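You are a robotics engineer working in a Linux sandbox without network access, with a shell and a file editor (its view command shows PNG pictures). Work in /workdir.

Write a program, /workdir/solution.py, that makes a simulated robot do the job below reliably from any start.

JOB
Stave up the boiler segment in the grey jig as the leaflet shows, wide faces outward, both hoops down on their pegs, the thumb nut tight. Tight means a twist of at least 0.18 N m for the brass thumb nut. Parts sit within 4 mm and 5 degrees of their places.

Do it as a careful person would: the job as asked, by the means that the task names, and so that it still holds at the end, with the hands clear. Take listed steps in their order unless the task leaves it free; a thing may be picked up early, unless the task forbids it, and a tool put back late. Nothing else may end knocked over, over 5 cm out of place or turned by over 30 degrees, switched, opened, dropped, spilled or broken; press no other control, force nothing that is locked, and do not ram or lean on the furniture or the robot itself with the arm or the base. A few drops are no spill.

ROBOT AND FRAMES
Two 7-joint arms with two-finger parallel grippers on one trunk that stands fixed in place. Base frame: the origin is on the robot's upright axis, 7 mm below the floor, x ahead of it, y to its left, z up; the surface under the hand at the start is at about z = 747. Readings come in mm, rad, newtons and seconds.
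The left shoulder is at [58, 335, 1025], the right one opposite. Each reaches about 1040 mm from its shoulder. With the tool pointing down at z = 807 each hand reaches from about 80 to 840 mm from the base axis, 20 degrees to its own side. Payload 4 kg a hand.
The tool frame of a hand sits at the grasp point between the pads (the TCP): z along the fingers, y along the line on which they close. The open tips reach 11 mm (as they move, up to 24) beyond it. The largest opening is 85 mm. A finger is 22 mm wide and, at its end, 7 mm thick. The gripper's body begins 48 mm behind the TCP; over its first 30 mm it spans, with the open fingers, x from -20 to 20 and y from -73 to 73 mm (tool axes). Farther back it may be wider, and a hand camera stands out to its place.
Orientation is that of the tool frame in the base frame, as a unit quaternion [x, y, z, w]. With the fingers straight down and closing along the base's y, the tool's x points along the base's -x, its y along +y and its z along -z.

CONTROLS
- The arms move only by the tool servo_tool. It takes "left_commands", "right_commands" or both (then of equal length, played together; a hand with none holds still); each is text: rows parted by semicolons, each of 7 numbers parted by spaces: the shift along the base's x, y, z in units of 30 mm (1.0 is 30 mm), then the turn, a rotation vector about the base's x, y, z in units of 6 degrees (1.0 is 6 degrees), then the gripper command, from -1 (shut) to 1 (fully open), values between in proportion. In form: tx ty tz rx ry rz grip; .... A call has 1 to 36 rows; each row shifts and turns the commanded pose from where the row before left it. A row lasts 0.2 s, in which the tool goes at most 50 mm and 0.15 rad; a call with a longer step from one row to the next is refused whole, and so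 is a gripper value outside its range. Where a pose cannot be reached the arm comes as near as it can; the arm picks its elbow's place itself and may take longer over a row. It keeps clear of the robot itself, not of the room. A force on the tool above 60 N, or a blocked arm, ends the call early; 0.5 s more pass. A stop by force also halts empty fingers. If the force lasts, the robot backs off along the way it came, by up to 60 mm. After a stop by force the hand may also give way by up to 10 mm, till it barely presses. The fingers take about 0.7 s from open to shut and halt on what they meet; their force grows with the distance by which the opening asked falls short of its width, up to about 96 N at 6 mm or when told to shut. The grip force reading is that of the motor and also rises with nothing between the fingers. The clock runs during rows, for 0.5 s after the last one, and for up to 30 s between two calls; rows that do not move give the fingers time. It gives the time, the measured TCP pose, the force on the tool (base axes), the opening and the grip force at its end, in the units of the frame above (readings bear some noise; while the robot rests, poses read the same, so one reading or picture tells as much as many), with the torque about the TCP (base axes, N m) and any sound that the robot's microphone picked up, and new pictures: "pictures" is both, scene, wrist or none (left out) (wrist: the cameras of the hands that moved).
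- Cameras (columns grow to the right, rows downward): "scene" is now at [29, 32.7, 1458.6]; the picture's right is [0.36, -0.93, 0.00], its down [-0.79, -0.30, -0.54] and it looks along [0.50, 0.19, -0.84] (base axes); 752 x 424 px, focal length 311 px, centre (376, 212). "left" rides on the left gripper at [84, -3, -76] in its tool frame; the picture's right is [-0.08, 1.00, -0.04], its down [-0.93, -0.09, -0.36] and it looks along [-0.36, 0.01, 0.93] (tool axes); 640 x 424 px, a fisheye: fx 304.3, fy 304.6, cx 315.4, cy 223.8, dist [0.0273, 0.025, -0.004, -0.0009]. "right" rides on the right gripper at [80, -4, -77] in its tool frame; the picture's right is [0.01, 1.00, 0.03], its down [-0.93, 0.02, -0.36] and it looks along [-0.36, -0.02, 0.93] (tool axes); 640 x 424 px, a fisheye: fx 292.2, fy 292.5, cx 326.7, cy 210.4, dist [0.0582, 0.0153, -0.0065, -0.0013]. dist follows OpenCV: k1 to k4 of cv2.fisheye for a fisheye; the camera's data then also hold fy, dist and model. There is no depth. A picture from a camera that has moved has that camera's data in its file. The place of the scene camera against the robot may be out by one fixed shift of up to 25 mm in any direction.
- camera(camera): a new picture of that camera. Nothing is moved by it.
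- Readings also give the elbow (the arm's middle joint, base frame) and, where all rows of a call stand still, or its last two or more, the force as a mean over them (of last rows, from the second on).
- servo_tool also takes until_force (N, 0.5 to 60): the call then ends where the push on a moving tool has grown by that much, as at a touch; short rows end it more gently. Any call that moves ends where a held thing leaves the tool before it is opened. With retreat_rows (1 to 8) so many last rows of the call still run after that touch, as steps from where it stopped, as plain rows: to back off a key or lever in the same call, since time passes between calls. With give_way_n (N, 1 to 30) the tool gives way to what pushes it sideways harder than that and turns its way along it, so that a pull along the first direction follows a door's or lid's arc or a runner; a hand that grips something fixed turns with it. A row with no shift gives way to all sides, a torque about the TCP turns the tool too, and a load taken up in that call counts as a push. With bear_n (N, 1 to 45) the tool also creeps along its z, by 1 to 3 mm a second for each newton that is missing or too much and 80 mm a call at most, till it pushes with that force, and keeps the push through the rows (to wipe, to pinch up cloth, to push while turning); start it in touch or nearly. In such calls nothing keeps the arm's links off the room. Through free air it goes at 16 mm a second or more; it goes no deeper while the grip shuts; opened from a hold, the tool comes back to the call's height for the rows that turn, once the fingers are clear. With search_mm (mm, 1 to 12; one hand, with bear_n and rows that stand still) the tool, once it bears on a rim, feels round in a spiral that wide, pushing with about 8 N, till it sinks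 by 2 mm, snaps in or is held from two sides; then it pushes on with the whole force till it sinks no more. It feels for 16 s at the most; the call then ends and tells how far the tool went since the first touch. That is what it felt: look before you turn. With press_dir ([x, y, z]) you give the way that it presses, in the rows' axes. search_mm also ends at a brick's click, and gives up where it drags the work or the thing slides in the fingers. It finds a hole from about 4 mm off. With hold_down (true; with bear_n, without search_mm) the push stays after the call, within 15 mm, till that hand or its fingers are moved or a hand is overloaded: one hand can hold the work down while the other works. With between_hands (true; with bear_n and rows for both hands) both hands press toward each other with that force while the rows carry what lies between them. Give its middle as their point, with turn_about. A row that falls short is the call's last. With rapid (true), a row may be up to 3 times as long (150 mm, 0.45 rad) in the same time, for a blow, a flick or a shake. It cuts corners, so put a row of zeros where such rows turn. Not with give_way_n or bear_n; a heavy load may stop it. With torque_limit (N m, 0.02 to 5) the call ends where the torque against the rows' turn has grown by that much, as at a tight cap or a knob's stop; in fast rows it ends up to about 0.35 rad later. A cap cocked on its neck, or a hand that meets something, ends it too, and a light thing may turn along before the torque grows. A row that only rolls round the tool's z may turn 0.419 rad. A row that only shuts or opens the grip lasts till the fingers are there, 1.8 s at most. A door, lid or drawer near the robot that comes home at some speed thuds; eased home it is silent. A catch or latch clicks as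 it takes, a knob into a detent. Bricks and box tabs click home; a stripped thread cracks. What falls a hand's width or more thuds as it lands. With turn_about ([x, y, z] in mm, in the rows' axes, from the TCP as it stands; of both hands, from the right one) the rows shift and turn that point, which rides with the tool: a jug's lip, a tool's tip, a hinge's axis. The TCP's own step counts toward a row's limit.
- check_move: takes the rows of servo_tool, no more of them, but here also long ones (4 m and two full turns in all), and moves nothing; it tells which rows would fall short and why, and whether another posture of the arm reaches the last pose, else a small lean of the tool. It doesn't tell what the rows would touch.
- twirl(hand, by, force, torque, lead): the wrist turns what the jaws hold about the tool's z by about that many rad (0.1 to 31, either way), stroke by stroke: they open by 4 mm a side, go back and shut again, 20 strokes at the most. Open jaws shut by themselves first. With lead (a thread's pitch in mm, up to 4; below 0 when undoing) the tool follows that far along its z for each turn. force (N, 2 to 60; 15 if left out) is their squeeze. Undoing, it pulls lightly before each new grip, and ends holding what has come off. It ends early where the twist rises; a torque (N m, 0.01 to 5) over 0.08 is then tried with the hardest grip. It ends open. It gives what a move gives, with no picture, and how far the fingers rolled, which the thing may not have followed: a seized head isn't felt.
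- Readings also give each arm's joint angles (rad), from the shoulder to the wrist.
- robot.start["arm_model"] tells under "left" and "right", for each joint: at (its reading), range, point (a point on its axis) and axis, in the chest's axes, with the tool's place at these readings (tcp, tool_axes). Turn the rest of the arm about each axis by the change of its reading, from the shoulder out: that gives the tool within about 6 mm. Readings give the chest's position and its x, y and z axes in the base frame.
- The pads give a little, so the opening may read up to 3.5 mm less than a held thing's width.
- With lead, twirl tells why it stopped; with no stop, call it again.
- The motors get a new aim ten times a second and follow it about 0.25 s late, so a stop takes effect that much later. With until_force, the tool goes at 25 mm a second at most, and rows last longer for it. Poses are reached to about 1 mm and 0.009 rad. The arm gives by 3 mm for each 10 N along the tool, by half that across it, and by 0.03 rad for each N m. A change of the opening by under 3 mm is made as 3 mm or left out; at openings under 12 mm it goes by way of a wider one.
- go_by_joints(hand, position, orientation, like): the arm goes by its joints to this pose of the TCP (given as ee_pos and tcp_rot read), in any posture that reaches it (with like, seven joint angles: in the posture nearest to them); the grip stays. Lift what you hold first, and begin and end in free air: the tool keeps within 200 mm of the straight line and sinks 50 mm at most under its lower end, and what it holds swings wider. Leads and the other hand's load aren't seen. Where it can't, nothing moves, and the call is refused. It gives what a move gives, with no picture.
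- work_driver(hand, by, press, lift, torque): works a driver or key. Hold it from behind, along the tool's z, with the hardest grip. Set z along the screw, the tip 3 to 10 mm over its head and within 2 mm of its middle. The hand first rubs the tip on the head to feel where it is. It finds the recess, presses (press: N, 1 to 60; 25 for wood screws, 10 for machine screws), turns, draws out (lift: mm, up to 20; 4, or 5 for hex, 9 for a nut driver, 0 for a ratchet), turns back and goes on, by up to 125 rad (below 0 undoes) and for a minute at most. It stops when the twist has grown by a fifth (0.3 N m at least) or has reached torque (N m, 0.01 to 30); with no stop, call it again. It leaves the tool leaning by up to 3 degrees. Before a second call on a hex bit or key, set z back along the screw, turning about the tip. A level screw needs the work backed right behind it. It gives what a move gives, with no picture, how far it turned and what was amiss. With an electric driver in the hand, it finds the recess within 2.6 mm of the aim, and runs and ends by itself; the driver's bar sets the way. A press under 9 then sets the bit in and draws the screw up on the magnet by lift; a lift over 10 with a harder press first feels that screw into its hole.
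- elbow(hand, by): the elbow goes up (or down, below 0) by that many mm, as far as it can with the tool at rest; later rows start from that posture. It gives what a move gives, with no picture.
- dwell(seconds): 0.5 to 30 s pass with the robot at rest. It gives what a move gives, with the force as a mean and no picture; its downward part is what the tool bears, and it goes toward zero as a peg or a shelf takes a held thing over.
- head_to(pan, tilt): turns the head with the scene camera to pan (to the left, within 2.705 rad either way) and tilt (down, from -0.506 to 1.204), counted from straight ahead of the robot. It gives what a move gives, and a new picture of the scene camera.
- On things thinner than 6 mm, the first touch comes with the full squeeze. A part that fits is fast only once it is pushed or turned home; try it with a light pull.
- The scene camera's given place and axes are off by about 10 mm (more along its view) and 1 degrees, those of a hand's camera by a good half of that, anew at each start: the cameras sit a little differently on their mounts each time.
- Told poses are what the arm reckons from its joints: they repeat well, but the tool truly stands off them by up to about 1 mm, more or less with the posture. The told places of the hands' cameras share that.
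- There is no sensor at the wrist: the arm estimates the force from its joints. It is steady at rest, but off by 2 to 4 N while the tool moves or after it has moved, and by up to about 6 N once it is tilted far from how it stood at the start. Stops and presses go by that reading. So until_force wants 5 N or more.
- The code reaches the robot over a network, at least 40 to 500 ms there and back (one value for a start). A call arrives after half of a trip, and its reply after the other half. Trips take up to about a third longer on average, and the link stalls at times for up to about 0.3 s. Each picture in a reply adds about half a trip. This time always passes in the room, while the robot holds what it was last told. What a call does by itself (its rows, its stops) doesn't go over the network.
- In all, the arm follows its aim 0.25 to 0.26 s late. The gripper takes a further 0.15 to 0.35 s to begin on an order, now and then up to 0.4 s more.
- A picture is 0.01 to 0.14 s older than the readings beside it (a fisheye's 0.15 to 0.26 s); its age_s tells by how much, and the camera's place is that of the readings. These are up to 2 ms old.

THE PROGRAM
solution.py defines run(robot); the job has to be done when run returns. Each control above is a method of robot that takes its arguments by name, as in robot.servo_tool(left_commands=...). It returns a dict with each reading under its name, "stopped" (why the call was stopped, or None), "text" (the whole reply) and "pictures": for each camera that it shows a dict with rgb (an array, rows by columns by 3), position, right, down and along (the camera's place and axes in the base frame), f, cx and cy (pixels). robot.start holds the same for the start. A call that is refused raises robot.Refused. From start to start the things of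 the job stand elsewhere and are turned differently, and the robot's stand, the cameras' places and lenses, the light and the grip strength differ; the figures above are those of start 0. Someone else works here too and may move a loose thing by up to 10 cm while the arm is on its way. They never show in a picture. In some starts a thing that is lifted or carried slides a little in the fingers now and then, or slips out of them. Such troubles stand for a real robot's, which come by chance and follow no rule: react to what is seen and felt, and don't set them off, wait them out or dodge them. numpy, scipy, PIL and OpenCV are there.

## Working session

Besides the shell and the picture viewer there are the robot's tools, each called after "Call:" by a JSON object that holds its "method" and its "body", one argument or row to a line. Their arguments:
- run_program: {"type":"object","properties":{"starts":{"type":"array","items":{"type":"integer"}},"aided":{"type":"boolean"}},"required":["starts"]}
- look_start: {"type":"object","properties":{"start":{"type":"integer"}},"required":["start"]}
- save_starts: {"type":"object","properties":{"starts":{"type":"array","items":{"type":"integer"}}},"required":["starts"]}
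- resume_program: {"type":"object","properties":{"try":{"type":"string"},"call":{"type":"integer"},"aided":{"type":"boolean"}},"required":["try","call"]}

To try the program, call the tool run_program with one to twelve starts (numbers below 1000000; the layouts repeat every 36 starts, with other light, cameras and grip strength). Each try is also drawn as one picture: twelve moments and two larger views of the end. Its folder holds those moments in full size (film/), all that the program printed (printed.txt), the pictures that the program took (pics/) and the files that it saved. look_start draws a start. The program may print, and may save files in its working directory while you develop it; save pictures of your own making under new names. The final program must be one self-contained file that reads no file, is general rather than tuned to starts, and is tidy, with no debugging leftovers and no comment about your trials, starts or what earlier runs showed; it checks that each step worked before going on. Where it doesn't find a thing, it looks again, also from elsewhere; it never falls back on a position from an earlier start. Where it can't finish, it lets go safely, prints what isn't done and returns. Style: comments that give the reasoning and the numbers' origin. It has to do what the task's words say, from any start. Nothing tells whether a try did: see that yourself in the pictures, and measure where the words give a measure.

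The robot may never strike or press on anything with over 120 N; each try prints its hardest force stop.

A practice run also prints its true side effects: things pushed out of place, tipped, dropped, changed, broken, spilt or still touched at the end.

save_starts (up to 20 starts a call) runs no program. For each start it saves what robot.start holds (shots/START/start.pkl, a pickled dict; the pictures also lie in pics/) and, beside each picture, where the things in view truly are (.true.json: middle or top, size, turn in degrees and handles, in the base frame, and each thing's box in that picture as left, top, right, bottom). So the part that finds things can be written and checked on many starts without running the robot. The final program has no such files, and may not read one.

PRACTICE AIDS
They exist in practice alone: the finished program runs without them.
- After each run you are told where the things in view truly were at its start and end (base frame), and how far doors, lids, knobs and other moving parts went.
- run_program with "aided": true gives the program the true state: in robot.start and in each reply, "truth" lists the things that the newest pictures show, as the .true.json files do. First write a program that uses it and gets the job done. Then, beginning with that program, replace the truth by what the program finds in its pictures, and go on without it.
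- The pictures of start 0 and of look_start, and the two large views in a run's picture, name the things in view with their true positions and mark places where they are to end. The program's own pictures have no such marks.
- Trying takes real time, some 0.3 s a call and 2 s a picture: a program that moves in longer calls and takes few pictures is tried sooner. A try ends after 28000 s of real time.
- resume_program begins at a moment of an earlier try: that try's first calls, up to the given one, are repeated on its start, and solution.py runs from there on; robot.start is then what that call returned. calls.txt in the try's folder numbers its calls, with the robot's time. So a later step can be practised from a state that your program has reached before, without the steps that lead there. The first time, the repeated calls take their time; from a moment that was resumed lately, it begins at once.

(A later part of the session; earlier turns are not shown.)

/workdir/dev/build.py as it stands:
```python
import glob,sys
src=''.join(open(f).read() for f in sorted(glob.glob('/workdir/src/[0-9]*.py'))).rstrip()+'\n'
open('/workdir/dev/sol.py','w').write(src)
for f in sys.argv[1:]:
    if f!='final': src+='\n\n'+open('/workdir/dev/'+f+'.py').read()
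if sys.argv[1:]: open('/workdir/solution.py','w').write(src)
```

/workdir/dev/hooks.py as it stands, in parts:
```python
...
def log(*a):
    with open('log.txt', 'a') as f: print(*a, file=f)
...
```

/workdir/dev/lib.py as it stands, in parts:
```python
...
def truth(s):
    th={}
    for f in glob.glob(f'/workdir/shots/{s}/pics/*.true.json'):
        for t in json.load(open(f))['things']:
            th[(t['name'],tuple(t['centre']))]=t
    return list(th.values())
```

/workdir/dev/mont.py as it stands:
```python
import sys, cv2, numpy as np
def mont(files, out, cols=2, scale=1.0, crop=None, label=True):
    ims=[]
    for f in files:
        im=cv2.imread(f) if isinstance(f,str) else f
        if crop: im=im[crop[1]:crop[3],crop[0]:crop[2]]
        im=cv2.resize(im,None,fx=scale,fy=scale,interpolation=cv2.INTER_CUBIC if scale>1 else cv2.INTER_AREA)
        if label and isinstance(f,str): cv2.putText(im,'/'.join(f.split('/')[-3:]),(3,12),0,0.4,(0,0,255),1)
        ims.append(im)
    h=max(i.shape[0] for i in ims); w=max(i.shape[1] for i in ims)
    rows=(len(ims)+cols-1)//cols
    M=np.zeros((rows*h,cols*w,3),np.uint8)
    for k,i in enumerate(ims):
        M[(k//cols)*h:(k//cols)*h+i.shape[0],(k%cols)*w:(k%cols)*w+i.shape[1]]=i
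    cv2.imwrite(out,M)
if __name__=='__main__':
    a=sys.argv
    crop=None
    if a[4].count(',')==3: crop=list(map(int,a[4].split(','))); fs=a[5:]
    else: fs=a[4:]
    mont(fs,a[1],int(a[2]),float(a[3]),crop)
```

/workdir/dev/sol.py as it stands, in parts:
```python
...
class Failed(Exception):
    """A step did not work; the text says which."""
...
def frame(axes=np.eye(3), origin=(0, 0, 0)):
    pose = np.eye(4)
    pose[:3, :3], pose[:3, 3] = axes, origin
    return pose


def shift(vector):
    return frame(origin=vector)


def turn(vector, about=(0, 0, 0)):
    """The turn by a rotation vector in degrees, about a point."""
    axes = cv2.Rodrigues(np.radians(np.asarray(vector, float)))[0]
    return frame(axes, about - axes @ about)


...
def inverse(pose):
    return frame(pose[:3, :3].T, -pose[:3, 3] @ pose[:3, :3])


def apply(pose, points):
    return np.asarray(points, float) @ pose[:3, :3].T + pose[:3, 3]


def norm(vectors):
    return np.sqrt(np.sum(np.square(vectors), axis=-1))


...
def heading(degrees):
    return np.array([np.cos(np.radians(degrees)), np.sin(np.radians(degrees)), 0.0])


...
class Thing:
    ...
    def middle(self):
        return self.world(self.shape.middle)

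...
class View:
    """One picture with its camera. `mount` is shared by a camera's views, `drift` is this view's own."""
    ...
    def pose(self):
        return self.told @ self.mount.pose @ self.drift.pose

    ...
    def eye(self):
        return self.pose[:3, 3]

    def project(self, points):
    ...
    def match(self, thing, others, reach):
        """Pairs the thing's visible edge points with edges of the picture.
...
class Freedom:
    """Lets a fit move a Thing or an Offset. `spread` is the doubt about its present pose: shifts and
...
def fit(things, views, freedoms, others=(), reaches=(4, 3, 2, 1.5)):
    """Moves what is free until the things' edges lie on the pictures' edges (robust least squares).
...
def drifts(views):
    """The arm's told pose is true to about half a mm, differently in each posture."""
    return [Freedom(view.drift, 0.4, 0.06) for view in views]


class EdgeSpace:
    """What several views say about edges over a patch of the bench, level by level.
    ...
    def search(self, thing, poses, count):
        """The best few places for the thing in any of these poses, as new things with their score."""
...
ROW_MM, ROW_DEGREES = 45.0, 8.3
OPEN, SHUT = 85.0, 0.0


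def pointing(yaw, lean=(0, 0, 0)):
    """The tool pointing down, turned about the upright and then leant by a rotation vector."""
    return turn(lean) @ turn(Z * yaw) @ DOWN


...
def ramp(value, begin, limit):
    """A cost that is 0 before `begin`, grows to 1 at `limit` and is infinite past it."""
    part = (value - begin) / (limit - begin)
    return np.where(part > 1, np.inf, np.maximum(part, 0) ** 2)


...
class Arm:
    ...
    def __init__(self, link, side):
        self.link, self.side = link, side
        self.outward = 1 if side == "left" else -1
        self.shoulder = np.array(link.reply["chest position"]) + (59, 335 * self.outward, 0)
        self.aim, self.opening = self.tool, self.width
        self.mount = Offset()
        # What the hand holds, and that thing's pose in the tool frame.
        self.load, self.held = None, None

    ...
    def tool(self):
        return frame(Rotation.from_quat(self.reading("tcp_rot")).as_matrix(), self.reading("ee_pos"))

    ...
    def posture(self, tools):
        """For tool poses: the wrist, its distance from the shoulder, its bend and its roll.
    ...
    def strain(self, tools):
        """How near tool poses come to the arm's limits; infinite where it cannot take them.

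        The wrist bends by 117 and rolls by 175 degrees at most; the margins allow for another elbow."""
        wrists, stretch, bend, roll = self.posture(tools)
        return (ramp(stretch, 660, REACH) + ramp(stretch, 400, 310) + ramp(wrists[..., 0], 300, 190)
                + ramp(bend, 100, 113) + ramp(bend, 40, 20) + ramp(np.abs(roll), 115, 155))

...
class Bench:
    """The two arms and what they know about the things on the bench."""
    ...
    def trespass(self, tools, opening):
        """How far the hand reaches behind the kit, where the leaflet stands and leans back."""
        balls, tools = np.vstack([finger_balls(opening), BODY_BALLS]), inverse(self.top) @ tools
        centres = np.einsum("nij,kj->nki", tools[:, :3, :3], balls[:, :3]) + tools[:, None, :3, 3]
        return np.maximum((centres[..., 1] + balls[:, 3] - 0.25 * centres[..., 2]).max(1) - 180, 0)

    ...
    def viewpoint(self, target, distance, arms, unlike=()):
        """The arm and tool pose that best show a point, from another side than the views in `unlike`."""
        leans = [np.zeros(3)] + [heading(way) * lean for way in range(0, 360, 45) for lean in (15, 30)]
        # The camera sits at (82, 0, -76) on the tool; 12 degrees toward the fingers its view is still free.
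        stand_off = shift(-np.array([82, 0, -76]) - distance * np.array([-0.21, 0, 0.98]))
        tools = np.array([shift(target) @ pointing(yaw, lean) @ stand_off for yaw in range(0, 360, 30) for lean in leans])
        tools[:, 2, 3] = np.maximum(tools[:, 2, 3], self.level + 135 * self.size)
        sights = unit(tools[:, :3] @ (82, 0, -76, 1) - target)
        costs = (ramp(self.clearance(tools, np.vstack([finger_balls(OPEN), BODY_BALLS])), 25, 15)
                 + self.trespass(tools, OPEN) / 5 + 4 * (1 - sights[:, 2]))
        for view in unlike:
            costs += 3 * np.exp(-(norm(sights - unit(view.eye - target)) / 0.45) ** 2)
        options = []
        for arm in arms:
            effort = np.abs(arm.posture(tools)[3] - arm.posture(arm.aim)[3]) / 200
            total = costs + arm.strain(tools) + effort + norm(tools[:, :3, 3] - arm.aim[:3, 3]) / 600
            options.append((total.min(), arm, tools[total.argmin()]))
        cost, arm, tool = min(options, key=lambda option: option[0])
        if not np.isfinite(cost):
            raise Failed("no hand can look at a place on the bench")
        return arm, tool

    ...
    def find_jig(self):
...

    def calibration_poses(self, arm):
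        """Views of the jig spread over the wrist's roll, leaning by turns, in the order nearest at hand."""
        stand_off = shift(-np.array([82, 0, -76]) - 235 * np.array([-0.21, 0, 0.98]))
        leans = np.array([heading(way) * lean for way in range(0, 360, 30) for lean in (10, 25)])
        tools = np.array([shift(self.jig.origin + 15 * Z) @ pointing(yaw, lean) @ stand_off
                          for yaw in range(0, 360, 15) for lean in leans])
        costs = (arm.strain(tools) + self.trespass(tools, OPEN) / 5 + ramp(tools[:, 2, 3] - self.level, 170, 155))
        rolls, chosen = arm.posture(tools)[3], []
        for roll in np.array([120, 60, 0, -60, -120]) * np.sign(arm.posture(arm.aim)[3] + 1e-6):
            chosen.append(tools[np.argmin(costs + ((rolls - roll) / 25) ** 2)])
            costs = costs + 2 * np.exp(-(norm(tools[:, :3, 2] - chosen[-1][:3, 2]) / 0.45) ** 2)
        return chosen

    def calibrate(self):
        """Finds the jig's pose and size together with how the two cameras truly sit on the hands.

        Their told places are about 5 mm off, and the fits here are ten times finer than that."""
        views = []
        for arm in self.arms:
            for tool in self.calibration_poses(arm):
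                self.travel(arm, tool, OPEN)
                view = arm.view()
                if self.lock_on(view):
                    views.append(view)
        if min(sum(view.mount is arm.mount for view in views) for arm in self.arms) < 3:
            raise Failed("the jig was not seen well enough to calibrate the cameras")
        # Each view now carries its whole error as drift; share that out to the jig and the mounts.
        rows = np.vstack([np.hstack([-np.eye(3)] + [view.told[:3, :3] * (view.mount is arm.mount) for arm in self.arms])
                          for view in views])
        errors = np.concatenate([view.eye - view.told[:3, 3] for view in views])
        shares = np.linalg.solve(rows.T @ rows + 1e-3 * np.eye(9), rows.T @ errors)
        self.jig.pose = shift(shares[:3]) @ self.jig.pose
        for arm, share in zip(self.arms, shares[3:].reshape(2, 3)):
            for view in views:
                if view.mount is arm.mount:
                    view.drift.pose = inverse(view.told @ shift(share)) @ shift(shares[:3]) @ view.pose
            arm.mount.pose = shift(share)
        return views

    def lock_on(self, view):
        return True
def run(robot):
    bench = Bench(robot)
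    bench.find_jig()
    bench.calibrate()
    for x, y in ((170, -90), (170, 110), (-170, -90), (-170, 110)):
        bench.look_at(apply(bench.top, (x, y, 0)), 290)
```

Call:
{"method": "run_program", "body": {
  "starts": [7,28]
}}

```text
start 7: the program ran to its end; ended at 1 s after 1 calls; force stops 0; side effects: none; picture: runs/009_start7/film.png
truly, at the start (base frame, mm): bossed former middle [575.0, 235.0, 755.0], turned 130.0 degrees; bossed former middle [370.0, -36.0, 755.0], turned 113.0 degrees; long spacer sleeve middle [701.0, -103.0, 769.0], turned -112.0 degrees; bevelled stave middle [736.0, 218.0, 792.0], turned -128.0 degrees; bevelled stave middle [714.0, 191.0, 792.0], turned -128.0 degrees; bevelled stave middle [693.0, 163.0, 792.0], turned -128.0 degrees; bevelled stave middle [770.0, 192.0, 792.0], turned -128.0 degrees; bevelled stave middle [748.0, 164.0, 792.0], turned -128.0 degrees; bevelled stave middle [726.0, 136.0, 792.0], turned -128.0 degrees; bevelled stave middle [515.0, -61.0, 792.0], turned -128.0 degrees; bevelled stave middle [493.0, -88.0, 792.0], turned -128.0 degrees; bevelled stave middle [471.0, -116.0, 792.0], turned -128.0 degrees; bevelled stave middle [549.0, -87.0, 792.0], turned -128.0 degrees; bevelled stave middle [527.0, -115.0, 792.0], turned -128.0 degrees; bevelled stave middle [505.0, -143.0, 792.0], turned -128.0 degrees; clamping hoop middle [834.0, 132.0, 750.0], turned -108.0 degrees
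truly, at the end (base frame, mm): bossed former middle [575.0, 235.0, 755.0], turned 130.0 degrees; bossed former middle [370.0, -36.0, 755.0], turned 113.0 degrees; long spacer sleeve middle [701.0, -103.0, 769.0], turned -112.0 degrees; bevelled stave middle [736.0, 218.0, 792.0], turned -128.0 degrees; bevelled stave middle [714.0, 191.0, 792.0], turned -128.0 degrees; bevelled stave middle [693.0, 163.0, 792.0], turned -128.0 degrees; bevelled stave middle [770.0, 192.0, 792.0], turned -128.0 degrees; bevelled stave middle [748.0, 164.0, 792.0], turned -128.0 degrees; bevelled stave middle [726.0, 136.0, 792.0], turned -128.0 degrees; bevelled stave middle [515.0, -61.0, 792.0], turned -128.0 degrees; bevelled stave middle [493.0, -88.0, 792.0], turned -128.0 degrees; bevelled stave middle [471.0, -116.0, 792.0], turned -128.0 degrees; bevelled stave middle [549.0, -87.0, 792.0], turned -128.0 degrees; bevelled stave middle [527.0, -115.0, 792.0], turned -128.0 degrees; bevelled stave middle [505.0, -143.0, 792.0], turned -128.0 degrees; clamping hoop middle [834.0, 132.0, 750.0], turned -108.0 degrees
ide + "_commands": text}, **options)
  File "solution.py", line 890, in _call
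    r = _call0(self, control, **k)
  File "solution.py", line 562, in call
    raise Failed(f"{control} was refused: {refusal}") from refusal
<run_path>.Failed: servo_tool was refused: 1.00471 is not a number from -1 to 1

start 28: the program ran to its end; ended at 1 s after 1 calls; force stops 0; side effects: none; picture: runs/009_start28/film.png
truly, at the start (base frame, mm): bossed former middle [521.0, 201.0, 743.0], turned 166.0 degrees; bossed former middle [488.0, -140.0, 743.0], turned -111.0 degrees; long spacer sleeve middle [499.0, -12.0, 757.0], turned 45.0 degrees; bevelled stave middle [627.0, 220.0, 780.0], turned -93.0 degrees; bevelled stave middle [625.0, 185.0, 780.0], turned -93.0 degrees; bevelled stave middle [623.0, 149.0, 780.0], turned -93.0 degrees; bevelled stave middle [670.0, 218.0, 780.0], turned -93.0 degrees; bevelled stave middle [668.0, 182.0, 780.0], turned -93.0 degrees; bevelled stave middle [666.0, 146.0, 780.0], turned -93.0 degrees; bevelled stave middle [607.0, -135.0, 780.0], turned -93.0 degrees; bevelled stave middle [605.0, -171.0, 780.0], turned -93.0 degrees; bevelled stave middle [603.0, -207.0, 780.0], turned -93.0 degrees; bevelled stave middle [650.0, -138.0, 780.0], turned -93.0 degrees; bevelled stave middle [648.0, -173.0, 780.0], turned -93.0 degrees; bevelled stave middle [646.0, -209.0, 780.0], turned -93.0 degrees; clamping hoop middle [745.0, 177.0, 737.0], turned -79.0 degrees
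truly, at the end (base frame, mm): bossed former middle [521.0, 201.0, 743.0], turned 166.0 degrees; bossed former middle [488.0, -140.0, 743.0], turned -111.0 degrees; long spacer sleeve middle [499.0, -12.0, 757.0], turned 45.0 degrees; bevelled stave middle [627.0, 220.0, 780.0], turned -93.0 degrees; bevelled stave middle [625.0, 185.0, 780.0], turned -93.0 degrees; bevelled stave middle [623.0, 149.0, 780.0], turned -93.0 degrees; bevelled stave middle [670.0, 218.0, 780.0], turned -93.0 degrees; bevelled stave middle [668.0, 182.0, 780.0], turned -93.0 degrees; bevelled stave middle [666.0, 146.0, 780.0], turned -93.0 degrees; bevelled stave middle [607.0, -135.0, 780.0], turned -93.0 degrees; bevelled stave middle [605.0, -171.0, 780.0], turned -93.0 degrees; bevelled stave middle [603.0, -207.0, 780.0], turned -93.0 degrees; bevelled stave middle [650.0, -138.0, 780.0], turned -93.0 degrees; bevelled stave middle [648.0, -173.0, 780.0], turned -93.0 degrees; bevelled stave middle [646.0, -209.0, 780.0], turned -93.0 degrees; clamping hoop middle [745.0, 177.0, 737.0], turned -79.0 degrees
ide + "_commands": text}, **options)
  File "solution.py", line 890, in _call
    r = _call0(self, control, **k)
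  File "solution.py", line 562, in call
    raise Failed(f"{control} was refused: {refusal}") from refusal
<run_path>.Failed: servo_tool was refused: 1.00235 is not a number from -1 to 1
```

```bash
cd /workdir/dev && sed -i 's/self.aim, self.opening = self.tool, self.width$/self.aim, self.opening = self.tool, min(self.width, OPEN)/' ../src/3_arm.py && cat > mock.py <<'EOF'
from sol import *
import pickle
np.set_printoptions(suppress=True,precision=2,linewidth=200)
class Mock:
    class Refused(Exception): pass
    def __init__(s,k):
        s.start=pickle.load(open(f'/workdir/shots/{k}/start.pkl','rb')); s.r=dict(s.start); s.rows=0; s.trace=[]
    def servo_tool(s,**k):
        for h in ('left','right'):
            if h+'_commands' in k:
                for row in k[h+'_commands'].split(';'):
                    v=np.array(row.split(),float); assert abs(v[6])<=1 and norm(v[:3])*30<=50 and np.radians(norm(v[3:6])*6)<=.15
                    s.r[h+'_ee_pos']=np.array(s.r[h+'_ee_pos'])+v[:3]*30
                    s.r[h+'_tcp_rot']=(Rotation.from_rotvec(v[3:6]*6,degrees=True)*Rotation.from_quat(s.r[h+'_tcp_rot'])).as_quat()
                    s.r[h+'_gripper_width']=(v[6]+1)*42.5; s.rows+=1
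                    s.trace.append((h,frame(Rotation.from_quat(s.r[h+'_tcp_rot']).as_matrix(),s.r[h+'_ee_pos'])))
        return dict(s.r)
    def camera(s,camera): return dict(s.r)
if __name__=='__main__':
    for k in range(0,36,1):
        m=Mock(k)
        try: run(m)
        except Failed as e: print(k,e)
        print(k,m.rows,end='; ')
EOF
python3 build.py hooks; time python3 mock.py
```

```text
0 220; 1 225; 2 234; 3 218; 4 191; 5 228; 6 254; 7 224; 8 228; 9 235; 10 224; 11 222; 12 230; 13 235; 14 220; 15 242; 16 221; 17 221; 18 182; 19 234; 20 227; 21 220; 22 219; 23 198; 24 213; 25 215; 26 228; 27 228; 28 224; 29 217; 30 222; 31 227; 32 237; 33 255; 34 234; 35 231; 
real	0m26.236s
user	0m26.206s
sys	0m0.196s
```

Call:
{"method": "run_program", "body": {
  "starts": [7,28,18,25,33,8]
}}

```text
start 7: the program ran to its end; ended at 68 s after 32 calls; force stops 0; side effects: none; picture: runs/010_start7/film.png
truly, at the start (base frame, mm): bossed former middle [575.0, 235.0, 755.0], turned 130.0 degrees; bossed former middle [370.0, -36.0, 755.0], turned 113.0 degrees; long spacer sleeve middle [701.0, -103.0, 769.0], turned -112.0 degrees; bevelled stave middle [736.0, 218.0, 792.0], turned -128.0 degrees; bevelled stave middle [714.0, 191.0, 792.0], turned -128.0 degrees; bevelled stave middle [693.0, 163.0, 792.0], turned -128.0 degrees; bevelled stave middle [770.0, 192.0, 792.0], turned -128.0 degrees; bevelled stave middle [748.0, 164.0, 792.0], turned -128.0 degrees; bevelled stave middle [726.0, 136.0, 792.0], turned -128.0 degrees; bevelled stave middle [515.0, -61.0, 792.0], turned -128.0 degrees; bevelled stave middle [493.0, -88.0, 792.0], turned -128.0 degrees; bevelled stave middle [471.0, -116.0, 792.0], turned -128.0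 degrees; bevelled stave middle [549.0, -87.0, 792.0], turned -128.0 degrees; bevelled stave middle [527.0, -115.0, 792.0], turned -128.0 degrees; bevelled stave middle [505.0, -143.0, 792.0], turned -128.0 degrees; clamping hoop middle [834.0, 132.0, 750.0], turned -108.0 degrees
truly, at the end (base frame, mm): bossed former middle [575.0, 235.0, 755.0], turned 130.0 degrees; bossed former middle [370.0, -36.0, 755.0], turned 113.0 degrees; long spacer sleeve middle [701.0, -103.0, 769.0], turned -112.0 degrees; bevelled stave middle [736.0, 218.0, 792.0], turned -128.0 degrees; bevelled stave middle [714.0, 191.0, 792.0], turned -128.0 degrees; bevelled stave middle [693.0, 163.0, 792.0], turned -128.0 degrees; bevelled stave middle [770.0, 192.0, 792.0], turned -128.0 degrees; bevelled stave middle [748.0, 164.0, 792.0], turned -128.0 degrees; bevelled stave middle [726.0, 136.0, 792.0], turned -128.0 degrees; bevelled stave middle [515.0, -61.0, 792.0], turned -128.0 degrees; bevelled stave middle [493.0, -88.0, 792.0], turned -128.0 degrees; bevelled stave middle [471.0, -116.0, 792.0], turned -128.0 degrees; bevelled stave middle [549.0, -87.0, 792.0], turned -128.0 degrees; bevelled stave middle [527.0, -115.0, 792.0], turned -128.0 degrees; bevelled stave middle [505.0, -143.0, 792.0], turned -128.0 degrees; clamping hoop middle [834.0, 132.0, 750.0], turned -108.0 degrees

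start 28: the program ran to its end; ended at 66 s after 32 calls; force stops 0; side effects: none; picture: runs/010_start28/film.png
truly, at the start (base frame, mm): bossed former middle [521.0, 201.0, 743.0], turned 166.0 degrees; bossed former middle [488.0, -140.0, 743.0], turned -111.0 degrees; long spacer sleeve middle [499.0, -12.0, 757.0], turned 45.0 degrees; bevelled stave middle [627.0, 220.0, 780.0], turned -93.0 degrees; bevelled stave middle [625.0, 185.0, 780.0], turned -93.0 degrees; bevelled stave middle [623.0, 149.0, 780.0], turned -93.0 degrees; bevelled stave middle [670.0, 218.0, 780.0], turned -93.0 degrees; bevelled stave middle [668.0, 182.0, 780.0], turned -93.0 degrees; bevelled stave middle [666.0, 146.0, 780.0], turned -93.0 degrees; bevelled stave middle [607.0, -135.0, 780.0], turned -93.0 degrees; bevelled stave middle [605.0, -171.0, 780.0], turned -93.0 degrees; bevelled stave middle [603.0, -207.0, 780.0], turned -93.0 degrees; bevelled stave middle [650.0, -138.0, 780.0], turned -93.0 degrees; bevelled stave middle [648.0, -173.0, 780.0], turned -93.0 degrees; bevelled stave middle [646.0, -209.0, 780.0], turned -93.0 degrees; clamping hoop middle [745.0, 177.0, 737.0], turned -79.0 degrees
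truly, at the end (base frame, mm): bossed former middle [521.0, 201.0, 743.0], turned 166.0 degrees; bossed former middle [488.0, -140.0, 743.0], turned -111.0 degrees; long spacer sleeve middle [499.0, -12.0, 757.0], turned 45.0 degrees; bevelled stave middle [627.0, 220.0, 780.0], turned -93.0 degrees; bevelled stave middle [625.0, 185.0, 780.0], turned -93.0 degrees; bevelled stave middle [623.0, 149.0, 780.0], turned -93.0 degrees; bevelled stave middle [670.0, 218.0, 780.0], turned -93.0 degrees; bevelled stave middle [668.0, 182.0, 780.0], turned -93.0 degrees; bevelled stave middle [666.0, 146.0, 780.0], turned -93.0 degrees; bevelled stave middle [607.0, -135.0, 780.0], turned -93.0 degrees; bevelled stave middle [605.0, -171.0, 780.0], turned -93.0 degrees; bevelled stave middle [603.0, -207.0, 780.0], turned -93.0 degrees; bevelled stave middle [650.0, -138.0, 780.0], turned -93.0 degrees; bevelled stave middle [648.0, -173.0, 780.0], turned -93.0 degrees; bevelled stave middle [646.0, -209.0, 780.0], turned -93.0 degrees; clamping hoop middle [745.0, 177.0, 737.0], turned -79.0 degrees

start 18: the program ran to its end; ended at 48 s after 31 calls; force stops 0; side effects: none; picture: runs/010_start18/film.png
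truly, at the start (base frame, mm): bossed former middle [577.0, 37.0, 753.0], turned -152.0 degrees; bossed former middle [363.0, -166.0, 753.0], turned 136.0 degrees; long spacer sleeve middle [614.0, -74.0, 767.0], turned -78.0 degrees; bevelled stave middle [698.0, 10.0, 790.0], turned -142.0 degrees; bevelled stave middle [670.0, -12.0, 790.0], turned -142.0 degrees; bevelled stave middle [642.0, -34.0, 790.0], turned -142.0 degrees; bevelled stave middle [725.0, -24.0, 790.0], turned -142.0 degrees; bevelled stave middle [697.0, -47.0, 790.0], turned -142.0 degrees; bevelled stave middle [669.0, -69.0, 790.0], turned -142.0 degrees; bevelled stave middle [419.0, -211.0, 790.0], turned -142.0 degrees; bevelled stave middle [391.0, -233.0, 790.0], turned -142.0 degrees; bevelled stave middle [363.0, -256.0, 790.0], turned -142.0 degrees; bevelled stave middle [446.0, -245.0, 790.0], turned -142.0 degrees; bevelled stave middle [418.0, -268.0, 790.0], turned -142.0 degrees; bevelled stave middle [390.0, -290.0, 790.0], turned -142.0 degrees; clamping hoop middle [766.0, -119.0, 747.0], turned -152.0 degrees
truly, at the end (base frame, mm): bossed former middle [577.0, 37.0, 753.0], turned -152.0 degrees; bossed former middle [363.0, -166.0, 753.0], turned 136.0 degrees; long spacer sleeve middle [614.0, -74.0, 767.0], turned -78.0 degrees; bevelled stave middle [698.0, 10.0, 790.0], turned -142.0 degrees; bevelled stave middle [670.0, -12.0, 790.0], turned -142.0 degrees; bevelled stave middle [642.0, -34.0, 790.0], turned -142.0 degrees; bevelled stave middle [725.0, -24.0, 790.0], turned -142.0 degrees; bevelled stave middle [697.0, -47.0, 790.0], turned -142.0 degrees; bevelled stave middle [669.0, -69.0, 790.0], turned -142.0 degrees; bevelled stave middle [419.0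, -211.0, 790.0], turned -142.0 degrees; bevelled stave middle [391.0, -233.0, 790.0], turned -142.0 degrees; bevelled stave middle [363.0, -256.0, 790.0], turned -142.0 degrees; bevelled stave middle [446.0, -245.0, 790.0], turned -142.0 degrees; bevelled stave middle [418.0, -268.0, 790.0], turned -142.0 degrees; bevelled stave middle [390.0, -290.0, 790.0], turned -142.0 degrees; clamping hoop middle [766.0, -119.0, 747.0], turned -152.0 degrees

start 25: the program ran to its end; ended at 59 s after 32 calls; force stops 0; side effects: none; picture: runs/010_start25/film.png
truly, at the start (base frame, mm): bossed former middle [505.0, 52.0, 753.0], turned -161.0 degrees; bossed former middle [326.0, -86.0, 753.0], turned -139.0 degrees; long spacer sleeve middle [430.0, -51.0, 767.0], turned -68.0 degrees; bevelled stave middle [750.0, 166.0, 790.0], turned -136.0 degrees; bevelled stave middle [724.0, 141.0, 790.0], turned -136.0 degrees; bevelled stave middle [699.0, 116.0, 790.0], turned -136.0 degrees; bevelled stave middle [781.0, 135.0, 790.0], turned -136.0 degrees; bevelled stave middle [755.0, 110.0, 790.0], turned -136.0 degrees; bevelled stave middle [730.0, 85.0, 790.0], turned -136.0 degrees; bevelled stave middle [496.0, -83.0, 790.0], turned -136.0 degrees; bevelled stave middle [470.0, -108.0, 790.0], turned -136.0 degrees; bevelled stave middle [445.0, -133.0, 790.0], turned -136.0 degrees; bevelled stave middle [527.0, -115.0, 790.0], turned -136.0 degrees; bevelled stave middle [501.0, -140.0, 790.0], turned -136.0 degrees; bevelled stave middle [476.0, -165.0, 790.0], turned -136.0 degrees; clamping hoop middle [812.0, 57.0, 747.0], turned -140.0 degrees
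truly, at the end (base frame, mm): bossed former middle [505.0, 52.0, 753.0], turned -161.0 degrees; bossed former middle [326.0, -86.0, 753.0], turned -139.0 degrees; long spacer sleeve middle [430.0, -51.0, 767.0], turned -68.0 degrees; bevelled stave middle [750.0, 166.0, 790.0], turned -136.0 degrees; bevelled stave middle [724.0, 141.0, 790.0], turned -136.0 degrees; bevelled stave middle [699.0, 116.0, 790.0], turned -136.0 degrees; bevelled stave middle [781.0, 135.0, 790.0], turned -136.0 degrees; bevelled stave middle [755.0, 110.0, 790.0], turned -136.0 degrees; bevelled stave middle [730.0, 85.0, 790.0], turned -136.0 degrees; bevelled stave middle [496.0, -83.0, 790.0], turned -136.0 degrees; bevelled stave middle [470.0, -108.0, 790.0], turned -136.0 degrees; bevelled stave middle [445.0, -133.0, 790.0], turned -136.0 degrees; bevelled stave middle [527.0, -115.0, 790.0], turned -136.0 degrees; bevelled stave middle [501.0, -140.0, 790.0], turned -136.0 degrees; bevelled stave middle [476.0, -165.0, 790.0], turned -136.0 degrees; clamping hoop middle [812.0, 57.0, 747.0], turned -140.0 degrees

start 33: the program ran to its end; ended at 70 s after 32 calls; force stops 0; side effects: none; picture: runs/010_start33/film.png
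truly, at the start (base frame, mm): bossed former middle [311.0, 512.0, 755.0], turned -7.0 degrees; bossed former middle [296.0, 154.0, 755.0], turned -33.0 degrees; long spacer sleeve middle [556.0, 301.0, 768.0], turned -166.0 degrees; bevelled stave middle [426.0, 523.0, 790.0], turned -93.0 degrees; bevelled stave middle [424.0, 489.0, 790.0], turned -93.0 degrees; bevelled stave middle [423.0, 455.0, 790.0], turned -93.0 degrees; bevelled stave middle [467.0, 521.0, 790.0], turned -93.0 degrees; bevelled stave middle [466.0, 487.0, 790.0], turned -93.0 degrees; bevelled stave middle [464.0, 453.0, 790.0], turned -93.0 degrees; bevelled stave middle [409.0, 167.0, 790.0], turned -93.0 degrees; bevelled stave middle [407.0, 133.0, 790.0], turned -93.0 degrees; bevelled stave middle [405.0, 99.0, 790.0], turned -93.0 degrees; bevelled stave middle [450.0, 165.0, 790.0], turned -93.0 degrees; bevelled stave middle [448.0, 131.0, 790.0], turned -93.0 degrees; bevelled stave middle [447.0, 97.0, 790.0], turned -93.0 degrees; clamping hoop middle [579.0, 499.0, 749.0], turned -92.0 degrees
truly, at the end (base frame, mm): bossed former middle [311.0, 512.0, 755.0], turned -7.0 degrees; bossed former middle [296.0, 154.0, 755.0], turned -33.0 degrees; long spacer sleeve middle [556.0, 301.0, 768.0], turned -166.0 degrees; bevelled stave middle [426.0, 523.0, 790.0], turned -93.0 degrees; bevelled stave middle [424.0, 489.0, 790.0], turned -93.0 degrees; bevelled stave middle [423.0, 455.0, 790.0], turned -93.0 degrees; bevelled stave middle [467.0, 521.0, 790.0], turned -93.0 degrees; bevelled stave middle [466.0, 487.0, 790.0], turned -93.0 degrees; bevelled stave middle [464.0, 453.0, 790.0], turned -93.0 degrees; bevelled stave middle [409.0, 167.0, 790.0], turned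 -93.0 degrees; bevelled stave middle [407.0, 133.0, 790.0], turned -93.0 degrees; bevelled stave middle [405.0, 99.0, 790.0], turned -93.0 degrees; bevelled stave middle [450.0, 165.0, 790.0], turned -93.0 degrees; bevelled stave middle [448.0, 131.0, 790.0], turned -93.0 degrees; bevelled stave middle [447.0, 97.0, 790.0], turned -93.0 degrees; clamping hoop middle [579.0, 499.0, 749.0], turned -92.0 degrees

start 8: the program ran to its end; ended at 62 s after 32 calls; force stops 0; side effects: none; picture: runs/010_start8/film.png
truly, at the start (base frame, mm): bossed former middle [658.0, 326.0, 743.0], turned 153.0 degrees; bossed former middle [409.0, 111.0, 743.0], turned 9.0 degrees; long spacer sleeve middle [566.0, 289.0, 756.0], turned 57.0 degrees; bevelled stave middle [733.0, 281.0, 778.0], turned -133.0 degrees; bevelled stave middle [710.0, 256.0, 778.0], turned -133.0 degrees; bevelled stave middle [687.0, 232.0, 778.0], turned -133.0 degrees; bevelled stave middle [763.0, 253.0, 778.0], turned -133.0 degrees; bevelled stave middle [740.0, 228.0, 778.0], turned -133.0 degrees; bevelled stave middle [717.0, 204.0, 778.0], turned -133.0 degrees; bevelled stave middle [491.0, 19.0, 778.0], turned -133.0 degrees; bevelled stave middle [469.0, -6.0, 778.0], turned -133.0 degrees; bevelled stave middle [446.0, -30.0, 778.0], turned -133.0 degrees; bevelled stave middle [521.0, -9.0, 778.0], turned -133.0 degrees; bevelled stave middle [499.0, -33.0, 778.0], turned -133.0 degrees; bevelled stave middle [476.0, -58.0, 778.0], turned -133.0 degrees; clamping hoop middle [814.0, 142.0, 738.0], turned -106.0 degrees
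truly, at the end (base frame, mm): bossed former middle [658.0, 326.0, 743.0], turned 153.0 degrees; bossed former middle [409.0, 111.0, 743.0], turned 9.0 degrees; long spacer sleeve middle [566.0, 289.0, 756.0], turned 57.0 degrees; bevelled stave middle [733.0, 281.0, 778.0], turned -133.0 degrees; bevelled stave middle [710.0, 256.0, 778.0], turned -133.0 degrees; bevelled stave middle [687.0, 232.0, 778.0], turned -133.0 degrees; bevelled stave middle [763.0, 253.0, 778.0], turned -133.0 degrees; bevelled stave middle [740.0, 228.0, 778.0], turned -133.0 degrees; bevelled stave middle [717.0, 204.0, 778.0], turned -133.0 degrees; bevelled stave middle [491.0, 19.0, 778.0], turned -133.0 degrees; bevelled stave middle [469.0, -6.0, 778.0], turned -133.0 degrees; bevelled stave middle [446.0, -30.0, 778.0], turned -133.0 degrees; bevelled stave middle [521.0, -9.0, 778.0], turned -133.0 degrees; bevelled stave middle [499.0, -33.0, 778.0], turned -133.0 degrees; bevelled stave middle [476.0, -58.0, 778.0], turned -133.0 degrees; clamping hoop middle [814.0, 142.0, 738.0], turned -106.0 degrees
```

```bash
cd /workdir; ls runs; cut -c1-170 runs/010_start7/log.txt | grep -v camer; ls runs/010_start7/pics | head -8; cat runs/010_start7/pics/003_left.json
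```

```text
003_start3
004_start3
005_start3
006_start3
007_start3
008_start3
009_start28
009_start7
010_start18
010_start25
010_start28
010_start33
010_start7
010_start8
#1 8.5 r servo travel/park [311.4, -407.6, 1067.8] F [0.4, 3.1, 0.4] w 85.2 0.0 j [0.0, -0.1, 0.3, 1.9, 0.0, 1.4, -1.2]
#2 9.7 r servo travel/park [309.8, -416.4, 1065.2] F [0.7, 2.9, 2.1] w 85.2 0.1 j [-0.0, -0.1, 0.3, 1.9, 0.0, 1.4, -1.3]
#3 12.3 l servo calibrate/travel [593.8, 73.8, 939.0] F [-0.1, -1.0, -1.5] w 85.2 0.0 j [0.2, 0.5, -0.3, 1.7, 0.3, 0.6, 2.5]
#5 15.8 l servo calibrate/travel [602.4, 9.2, 941.6] F [1.3, -0.9, -2.0] w 85.2 0.1 j [0.8, 0.9, 0.2, 0.8, 0.3, 1.5, 1.4]
#7 20.6 l servo calibrate/travel [622.0, 105.3, 931.5] F [-0.6, -1.4, 2.3] w 85.2 0.1 j [0.2, 0.9, 0.2, 0.9, -0.5, 1.5, 0.2]
#9 23.4 l servo calibrate/travel [588.4, 4.0, 939.2] F [0.4, -0.4, -2.1] w 85.2 0.1 j [0.8, 0.9, 0.5, 0.8, -0.2, 1.6, -0.7]
#11 27.3 l servo calibrate/travel [620.0, 74.7, 942.7] F [1.3, -1.5, 0.1] w 85.2 0.1 j [0.5, 0.8, 0.5, 1.2, -0.8, 1.3, -1.4]
#13 31.2 l servo travel/park [308.5, 413.4, 1065.9] F [0.8, -0.6, -0.2] w 85.2 0.0 j [0.6, -0.2, 0.8, 1.9, 0.1, 1.4, -1.4]
#14 35.2 r servo calibrate/travel [578.6, 68.3, 936.5] F [-0.4, 3.0, 1.1] w 85.2 0.1 j [0.7, 0.8, -0.0, 1.0, 0.1, 1.2, -1.8]
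#16 38.2 r servo calibrate/travel [592.8, -10.0, 934.5] F [1.3, 1.6, 1.1] w 85.2 0.0 j [0.1, 0.8, -0.5, 1.3, -0.1, 1.0, -0.9]
#18 42.9 r servo calibrate/travel [556.2, 40.9, 930.3] F [0.2, 1.6, 0.7] w 85.2 0.0 j [0.6, 0.8, -0.4, 1.2, 0.8, 1.3, 0.1]
#20 46.3 r servo calibrate/travel [587.7, -17.1, 931.2] F [0.5, 2.0, 2.0] w 85.2 0.2 j [0.1, 0.7, -0.8, 1.6, 0.8, 0.7, 1.2]
#22 48.5 r servo calibrate/travel [650.2, -40.6, 920.2] F [0.0, 1.0, 1.2] w 85.2 0.0 j [-0.1, 1.1, -1.2, 1.0, 0.7, 1.2, 1.9]
#24 50.9 r servo look_at/travel [502.7, -88.6, 955.8] F [0.4, 1.9, 2.5] w 85.2 0.0 j [-0.2, 0.9, -1.2, 1.3, 0.6, 1.4, 1.7]
#26 53.2 r servo look_at/travel [623.7, -173.8, 968.4] F [0.7, 1.5, 2.0] w 85.2 0.0 j [-0.1, 0.9, -1.1, 1.0, 0.8, 1.5, 1.9]
#28 61.3 r servo travel/park [309.1, -417.0, 1063.7] F [-0.6, 3.1, 1.8] w 85.2 0.1 j [-0.7, -0.1, -0.3, 1.9, -0.0, 1.3, -1.2]
#29 64.5 l servo look_at/travel [605.1, 172.4, 956.6] F [-0.2, -1.4, -3.1] w 85.2 0.1 j [0.7, 0.6, 0.6, 1.3, -0.1, 1.1, -1.3]
#31 67.0 l servo look_at/travel [691.3, 95.8, 932.5] F [-0.3, -0.3, -1.5] w 85.2 0.0 j [0.7, 0.7, 0.4, 1.4, -0.1, 0.6, -0.9]
cpu 0.9611847260000002
000_left.json
000_left.png
000_right.json
000_right.png
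000_scene.json
000_scene.png
005_left.json
005_left.pngcat: runs/010_start7/pics/003_left.json: No such file or directory
```

```bash
cd /workdir/dev && python3 - <<'EOF'
s=open('../src/4_bench.py').read()
i=s.index('    def calibration_poses')
s=s[:i]+'''    def calibration_poses(self, arm):
        """Views of the jig spread over the wrist's roll, each leaning another way.

        They are near and far by turns, which tells the jig's size from the camera's place."""
        leans = [heading(way) * lean for way in range(0, 360, 30) for lean in (10, 25)]
        turns = np.array([shift(self.jig.origin + 15 * Z) @ pointing(yaw, lean)
                          for yaw in range(0, 360, 15) for lean in leans])
        rolls = np.array([120, 60, 0, -60, -120]) * np.sign(arm.posture(arm.aim)[3] + 1e-6)
        chosen = []
        for roll, distance in zip(rolls, (320, 230, 230, 320, 230)):
            tools = turns @ shift(-CAMERA - distance * FREE_SIGHT)
            costs = (arm.strain(tools) + self.trespass(tools, OPEN) / 5 + ramp(tools[:, 2, 3] - self.level, 170, 155)
                     + ((arm.posture(tools)[3] - roll) / 25) ** 2
                     + sum(2 * np.exp(-(norm(tools[:, :3, 2] - tool[:3, 2]) / 0.45) ** 2) for tool in chosen))
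            if np.isfinite(costs.min()):
                chosen.append(tools[costs.argmin()])
        return chosen

    def lock_on(self, view):
        """The jig as one uncalibrated view shows it, or None."""
        guesses = EdgeSpace([view], self.jig.pose, 125, 2.5).search(self.jig, [np.eye(4)], 2)
        for guess in guesses * 2:
            fit([guess], [view], [Freedom(guess, (6, 6, 15), 1)], reaches=(5, 3, 1.5))
        best = max(guesses, key=lambda guess: guess.support, default=None)
        return best if best and best.support > 0.55 else None

    def calibrate(self, views):
        """Finds the jig's pose and size together with how the two cameras truly sit on the hands.

        Their told places are about 5 mm and half a degree off, far more than the parts' play."""
        seen = [(view, jig) for view in views if (jig := self.lock_on(view))]
        views = [view for view, _ in seen]
        if min(sum(view.mount is arm.mount for view in views) for arm in self.arms) < 4:
            raise Failed("the jig was not seen well enough to calibrate the cameras")
        # A linear first guess. Unknown: the jig's origin and growth, then each mount's shift and turn.
        rows = []
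        for view, jig in seen:
            axes, sight = view.told[:3, :3], jig.origin - view.eye
            mount = np.c_[axes, np.cross(axes.T, sight).T]
            rows.append(np.c_[np.eye(3), -sight, np.hstack([-mount * (view.mount is arm.mount) for arm in self.arms])])
        rows = np.vstack(rows + [np.diag(1 / np.r_[[1e6] * 3, 0.05, ([5] * 3 + [0.01] * 3) * 2])])
        guess = np.linalg.lstsq(rows, np.concatenate([jig.origin for _, jig in seen] + [np.zeros(16)]), rcond=None)[0]
        self.jig.pose[:3, 3], self.jig.size = guess[:3], self.size * (1 + guess[3])
        for arm, mount in zip(self.arms, guess[4:].reshape(2, 6)):
            arm.mount.pose = shift(mount[:3]) @ turn(np.degrees(mount[3:]))
        for reaches in ((5, 4, 3), (2, 1.5, 1.5)):
            fit([self.jig], views, [Freedom(self.jig, 5, (0, 0, 2), size=0.02), *drifts(views),
                                    *(Freedom(arm.mount, 4, 0.7) for arm in self.arms)], reaches=reaches)
        if self.jig.support < 0.55:
            raise Failed("the views of the jig do not agree")


'''
s=s.replace('''        # The camera sits at (82, 0, -76) on the tool; 12 degrees toward the fingers its view is still free.
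        stand_off = shift(-np.array([82, 0, -76]) - distance * np.array([-0.21, 0, 0.98]))
''','''        stand_off = shift(-CAMERA - distance * FREE_SIGHT)
''').replace("tools[:, :3] @ (82, 0, -76, 1)","tools[:, :3] @ np.r_[CAMERA, 1]")
open('../src/4_bench.py','w').write(s)
s=open('../src/3_arm.py').read()
s=s.replace('''OPEN, SHUT = 85.0, 0.0
''','''OPEN, SHUT = 85.0, 0.0
# About where the camera sits in the tool frame, and a line of sight that passes the fingers.
CAMERA, FREE_SIGHT = np.array([82.0, 0, -76]), np.array([-0.21, 0, 0.98])
''')
open('../src/3_arm.py','w').write(s)
EOF
python3 build.py; cat > off.py <<'EOF'
from sol import *
from mock import Mock
import glob,json,pickle,re,time,sys
from mont import mont
np.set_printoptions(suppress=True,precision=2,linewidth=220)
def pics(run,b):
    meta=pickle.load(open(f'/workdir/runs/{run}/meta.pkl','rb')); out={}
    for f in sorted(glob.glob(f'/workdir/runs/{run}/pics/*.png')):
        n,h=re.search(r'(\d+)_(\w+)\.png',f.split('/')[-1]).groups(); n=int(n)
        if n==0 or h=='scene': continue
        def mk(f=f,n=n,h=h):
            p=json.load(open(f[:-4]+'.json')); p['rgb']=cv2.imread(f)[...,::-1]; m=meta[n-1]
            return View(p,b.arms[h=='right'].mount,frame(Rotation.from_quat(m[h+'_tcp_rot']).as_matrix(),m[h+'_ee_pos']),m[h+'_gripper_width'])
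        out[n-1]=mk
    return out
def draw(v,things,others=(),size=500,pad=12):
    ms=[v.match(t,[*things,*others],1.5) for t in things]; P=np.vstack([m[0] for m in ms]); e=np.concatenate([m[2] for m in ms]); w=np.concatenate([m[3] for m in ms])
    uv=v.project(P if len(P) else things[0].middle[None]); c=(uv.min(0)+uv.max(0))/2; h=(uv.max(0)-uv.min(0)).max()/2+pad; k=size/2/h
    M=np.array([[k,0,size/2-k*c[0]],[0,k,size/2-k*c[1]]]); im=cv2.warpAffine(v.rgb[...,::-1].copy(),M,(size,size),flags=cv2.INTER_CUBIC)
    for p,ee,ww in zip(uv@M[:,:2].T+M[:,2],e,w): cv2.circle(im,tuple(np.round(p).astype(int).tolist()),1,(255,0,0) if ww<.3 else (0,255,0) if abs(ee)<.8 else (0,0,255),-1)
    return im
def bench(run):
    k=int(run.split('start')[1]); b=Bench(Mock(k)); b.find_jig(); P=pics(run,b); ns=sorted(P)
    vs=[P[n]() for n in ns[:14]]; b.calibrate([a.view(False) for a in b.arms]+vs[:10]); return b,vs
EOF
cat > t_cal.py <<'EOF'
from off import *
from lib import truth
for r in sorted(glob.glob('../runs/010*')):
    r=r.split('/')[-1]; t0=time.time(); b,vs=bench(r)
    t=[x for x in truth(int(r.split('start')[1])) if 'stave' in x['name']]; c=np.array([x['centre'] for x in t]); l=apply(inverse(b.top),c)
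    print(r,round(time.time()-t0,1),round(b.jig.support,2),b.jig.origin,round(b.level,1),'L',round(b.size*87,1),t[0]['size'][2],t[0]['foot_top_z'],l.mean(0),abs(l[:,0]).mean().round(1),[a.mount.pose[:3,3] for a in b.arms],np.std([v.drift.pose[:3,3] for v in vs[:10]],0))
    pickle.dump((b,vs),open(f'/tmp/{r}.pkl','wb'))
EOF
python3 t_cal.py
```

```text
Traceback (most recent call last):
  File "/workdir/dev/t_cal.py", line 4, in <module>
    r=r.split('/')[-1]; t0=time.time(); b,vs=bench(r)
                                             ~~~~~^^^
  File "/workdir/dev/off.py", line 24, in bench
    vs=[P[n]() for n in ns[:14]]; b.calibrate([a.view(False) for a in b.arms]+vs[:10]); return b,vs
        ~~~~^^
  File "/workdir/dev/off.py", line 13, in mk
    return View(p,b.arms[h=='right'].mount,frame(Rotation.from_quat(m[h+'_tcp_rot']).as_matrix(),m[h+'_ee_pos']),m[h+'_gripper_width'])
                                                                    ~^^^^^^^^^^^^^^
KeyError: 'left_tcp_rot'
```

```bash
cd /workdir/dev && ls ../runs/010_start7/pics/*.png | xargs -n1 basename | tr '\n' ' '; head -8 ../runs/010_start7/calls.txt | cut -c1-100; grep camer ../runs/010_start7/log.txt | cut -d' ' -f1 | tr '\n' ' '
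```

```text
000_left.png 000_right.png 000_scene.png 005_left.png 008_left.png 010_left.png 013_left.png 016_left.png 020_right.png 022_right.png 025_right.png 027_right.png 030_right.png 032_right.png 034_right.png 038_left.png 041_left.png 1 8.5 s servo_tool
2 9.7 s servo_tool
3 12.3 s servo_tool
4 12.7 s camera
5 15.8 s servo_tool
6 16.2 s camera
7 20.6 s servo_tool
8 20.9 s camera
#4 #6 #8 #10 #12 #15 #17 #19 #21 #23 #25 #27 #30 #32 
```

```bash
cd /workdir/dev && python3 - <<'EOF'
s=open('off.py').read()
s=s.replace("""; out={}
""","""; out={}
    cs=iter([int(l.split()[0][1:]) for l in open(f'/workdir/runs/{run}/log.txt') if l[0]=='#' and ' camer ' in l])
""").replace("        def mk(","        n=next(cs)\n        def mk(").replace("meta[n-1]","meta[n]").replace("out[n-1]=mk","out[n]=mk; mk.file=f")
open('off.py','w').write(s)
EOF
python3 t_cal.py
```

```text
Traceback (most recent call last):
  File "/workdir/dev/t_cal.py", line 4, in <module>
    r=r.split('/')[-1]; t0=time.time(); b,vs=bench(r)
                                             ~~~~~^^^
  File "/workdir/dev/off.py", line 26, in bench
    vs=[P[n]() for n in ns[:14]]; b.calibrate([a.view(False) for a in b.arms]+vs[:10]); return b,vs
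                                  ~~~~~~~~~~~^^^^^^^^^^^^^^^^^^^^^^^^^^^^^^^^^^^^^^^^^
  File "/workdir/dev/sol.py", line 864, in calibrate
    raise Failed("the jig was not seen well enough to calibrate the cameras")
sol.Failed: the jig was not seen well enough to calibrate the cameras
```

```bash
cd /workdir/dev && cat > /tmp/t.py <<'EOF'
import sys; sys.path.insert(0,'/workdir/dev')
from off import *
b=Bench(Mock(18)); b.find_jig(); P=pics('010_start18',b); ims=[]
for n in sorted(P)[:10]:
    v=P[n]()
    gs=EdgeSpace([v], b.jig.pose, 125, 2.5).search(b.jig, [np.eye(4)], 2); s=[g.support for g in gs]
    for g in gs*2: fit([g], [v], [Freedom(g, (6, 6, 15), 1)], reaches=(5, 3, 1.5))
    print(n,np.array(s),[(round(g.support,2),g.origin-b.jig.origin) for g in gs]); ims.append(draw(v,gs[:1],size=450))
mont(ims[:6],'/tmp/a.png',3)
EOF
python3 /tmp/t.py
```

```text
4 [0.31 0.11] [(np.float64(0.91), array([  6.37,  -9.83, -12.37])), (np.float64(0.17), array([ -6.39, -41.68,   0.37]))]
6 [0.27 0.09] [(np.float64(0.29), array([  1.77, -16.96,  -5.35])), (np.float64(0.16), array([-39.99, -14.63,  -1.21]))]
8 [0.3] [(np.float64(0.78), array([ 26.35,  -2.  , -15.45]))]
10 [0.28 0.07] [(np.float64(0.46), array([21.  ,  4.39, -7.27])), (np.float64(0.21), array([-24.44,  16.92,  -3.18]))]
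12 [0.31 0.05] [(np.float64(0.84), array([ 16.57,   5.49, -13.43])), (np.float64(0.2), array([-24.86, -26.74,  -2.22]))]
15 [0.3  0.09] [(np.float64(0.37), array([10.93, -1.17, -0.54])), (np.float64(0.15), array([17.58, 36.11, -3.1 ]))]
17 [0.26 0.11] [(np.float64(0.31), array([ 12.92, -16.7 ,  -2.34])), (np.float64(0.17), array([-31.83,  -5.96,  -1.29]))]
19 [0.28 0.08] [(np.float64(0.84), array([ 18.18,  -7.27, -14.59])), (np.float64(0.15), array([-25.9 ,  10.37,   2.19]))]
21 [0.24 0.07] [(np.float64(0.52), array([ 19.79,  -4.66, -12.77])), (np.float64(0.14), array([-25.42,  12.19,   2.96]))]
23 [0.25 0.09] [(np.float64(0.31), array([ 6.42, -0.46, -5.24])), (np.float64(0.12), array([  8.06, -49.26,   0.53]))]
```

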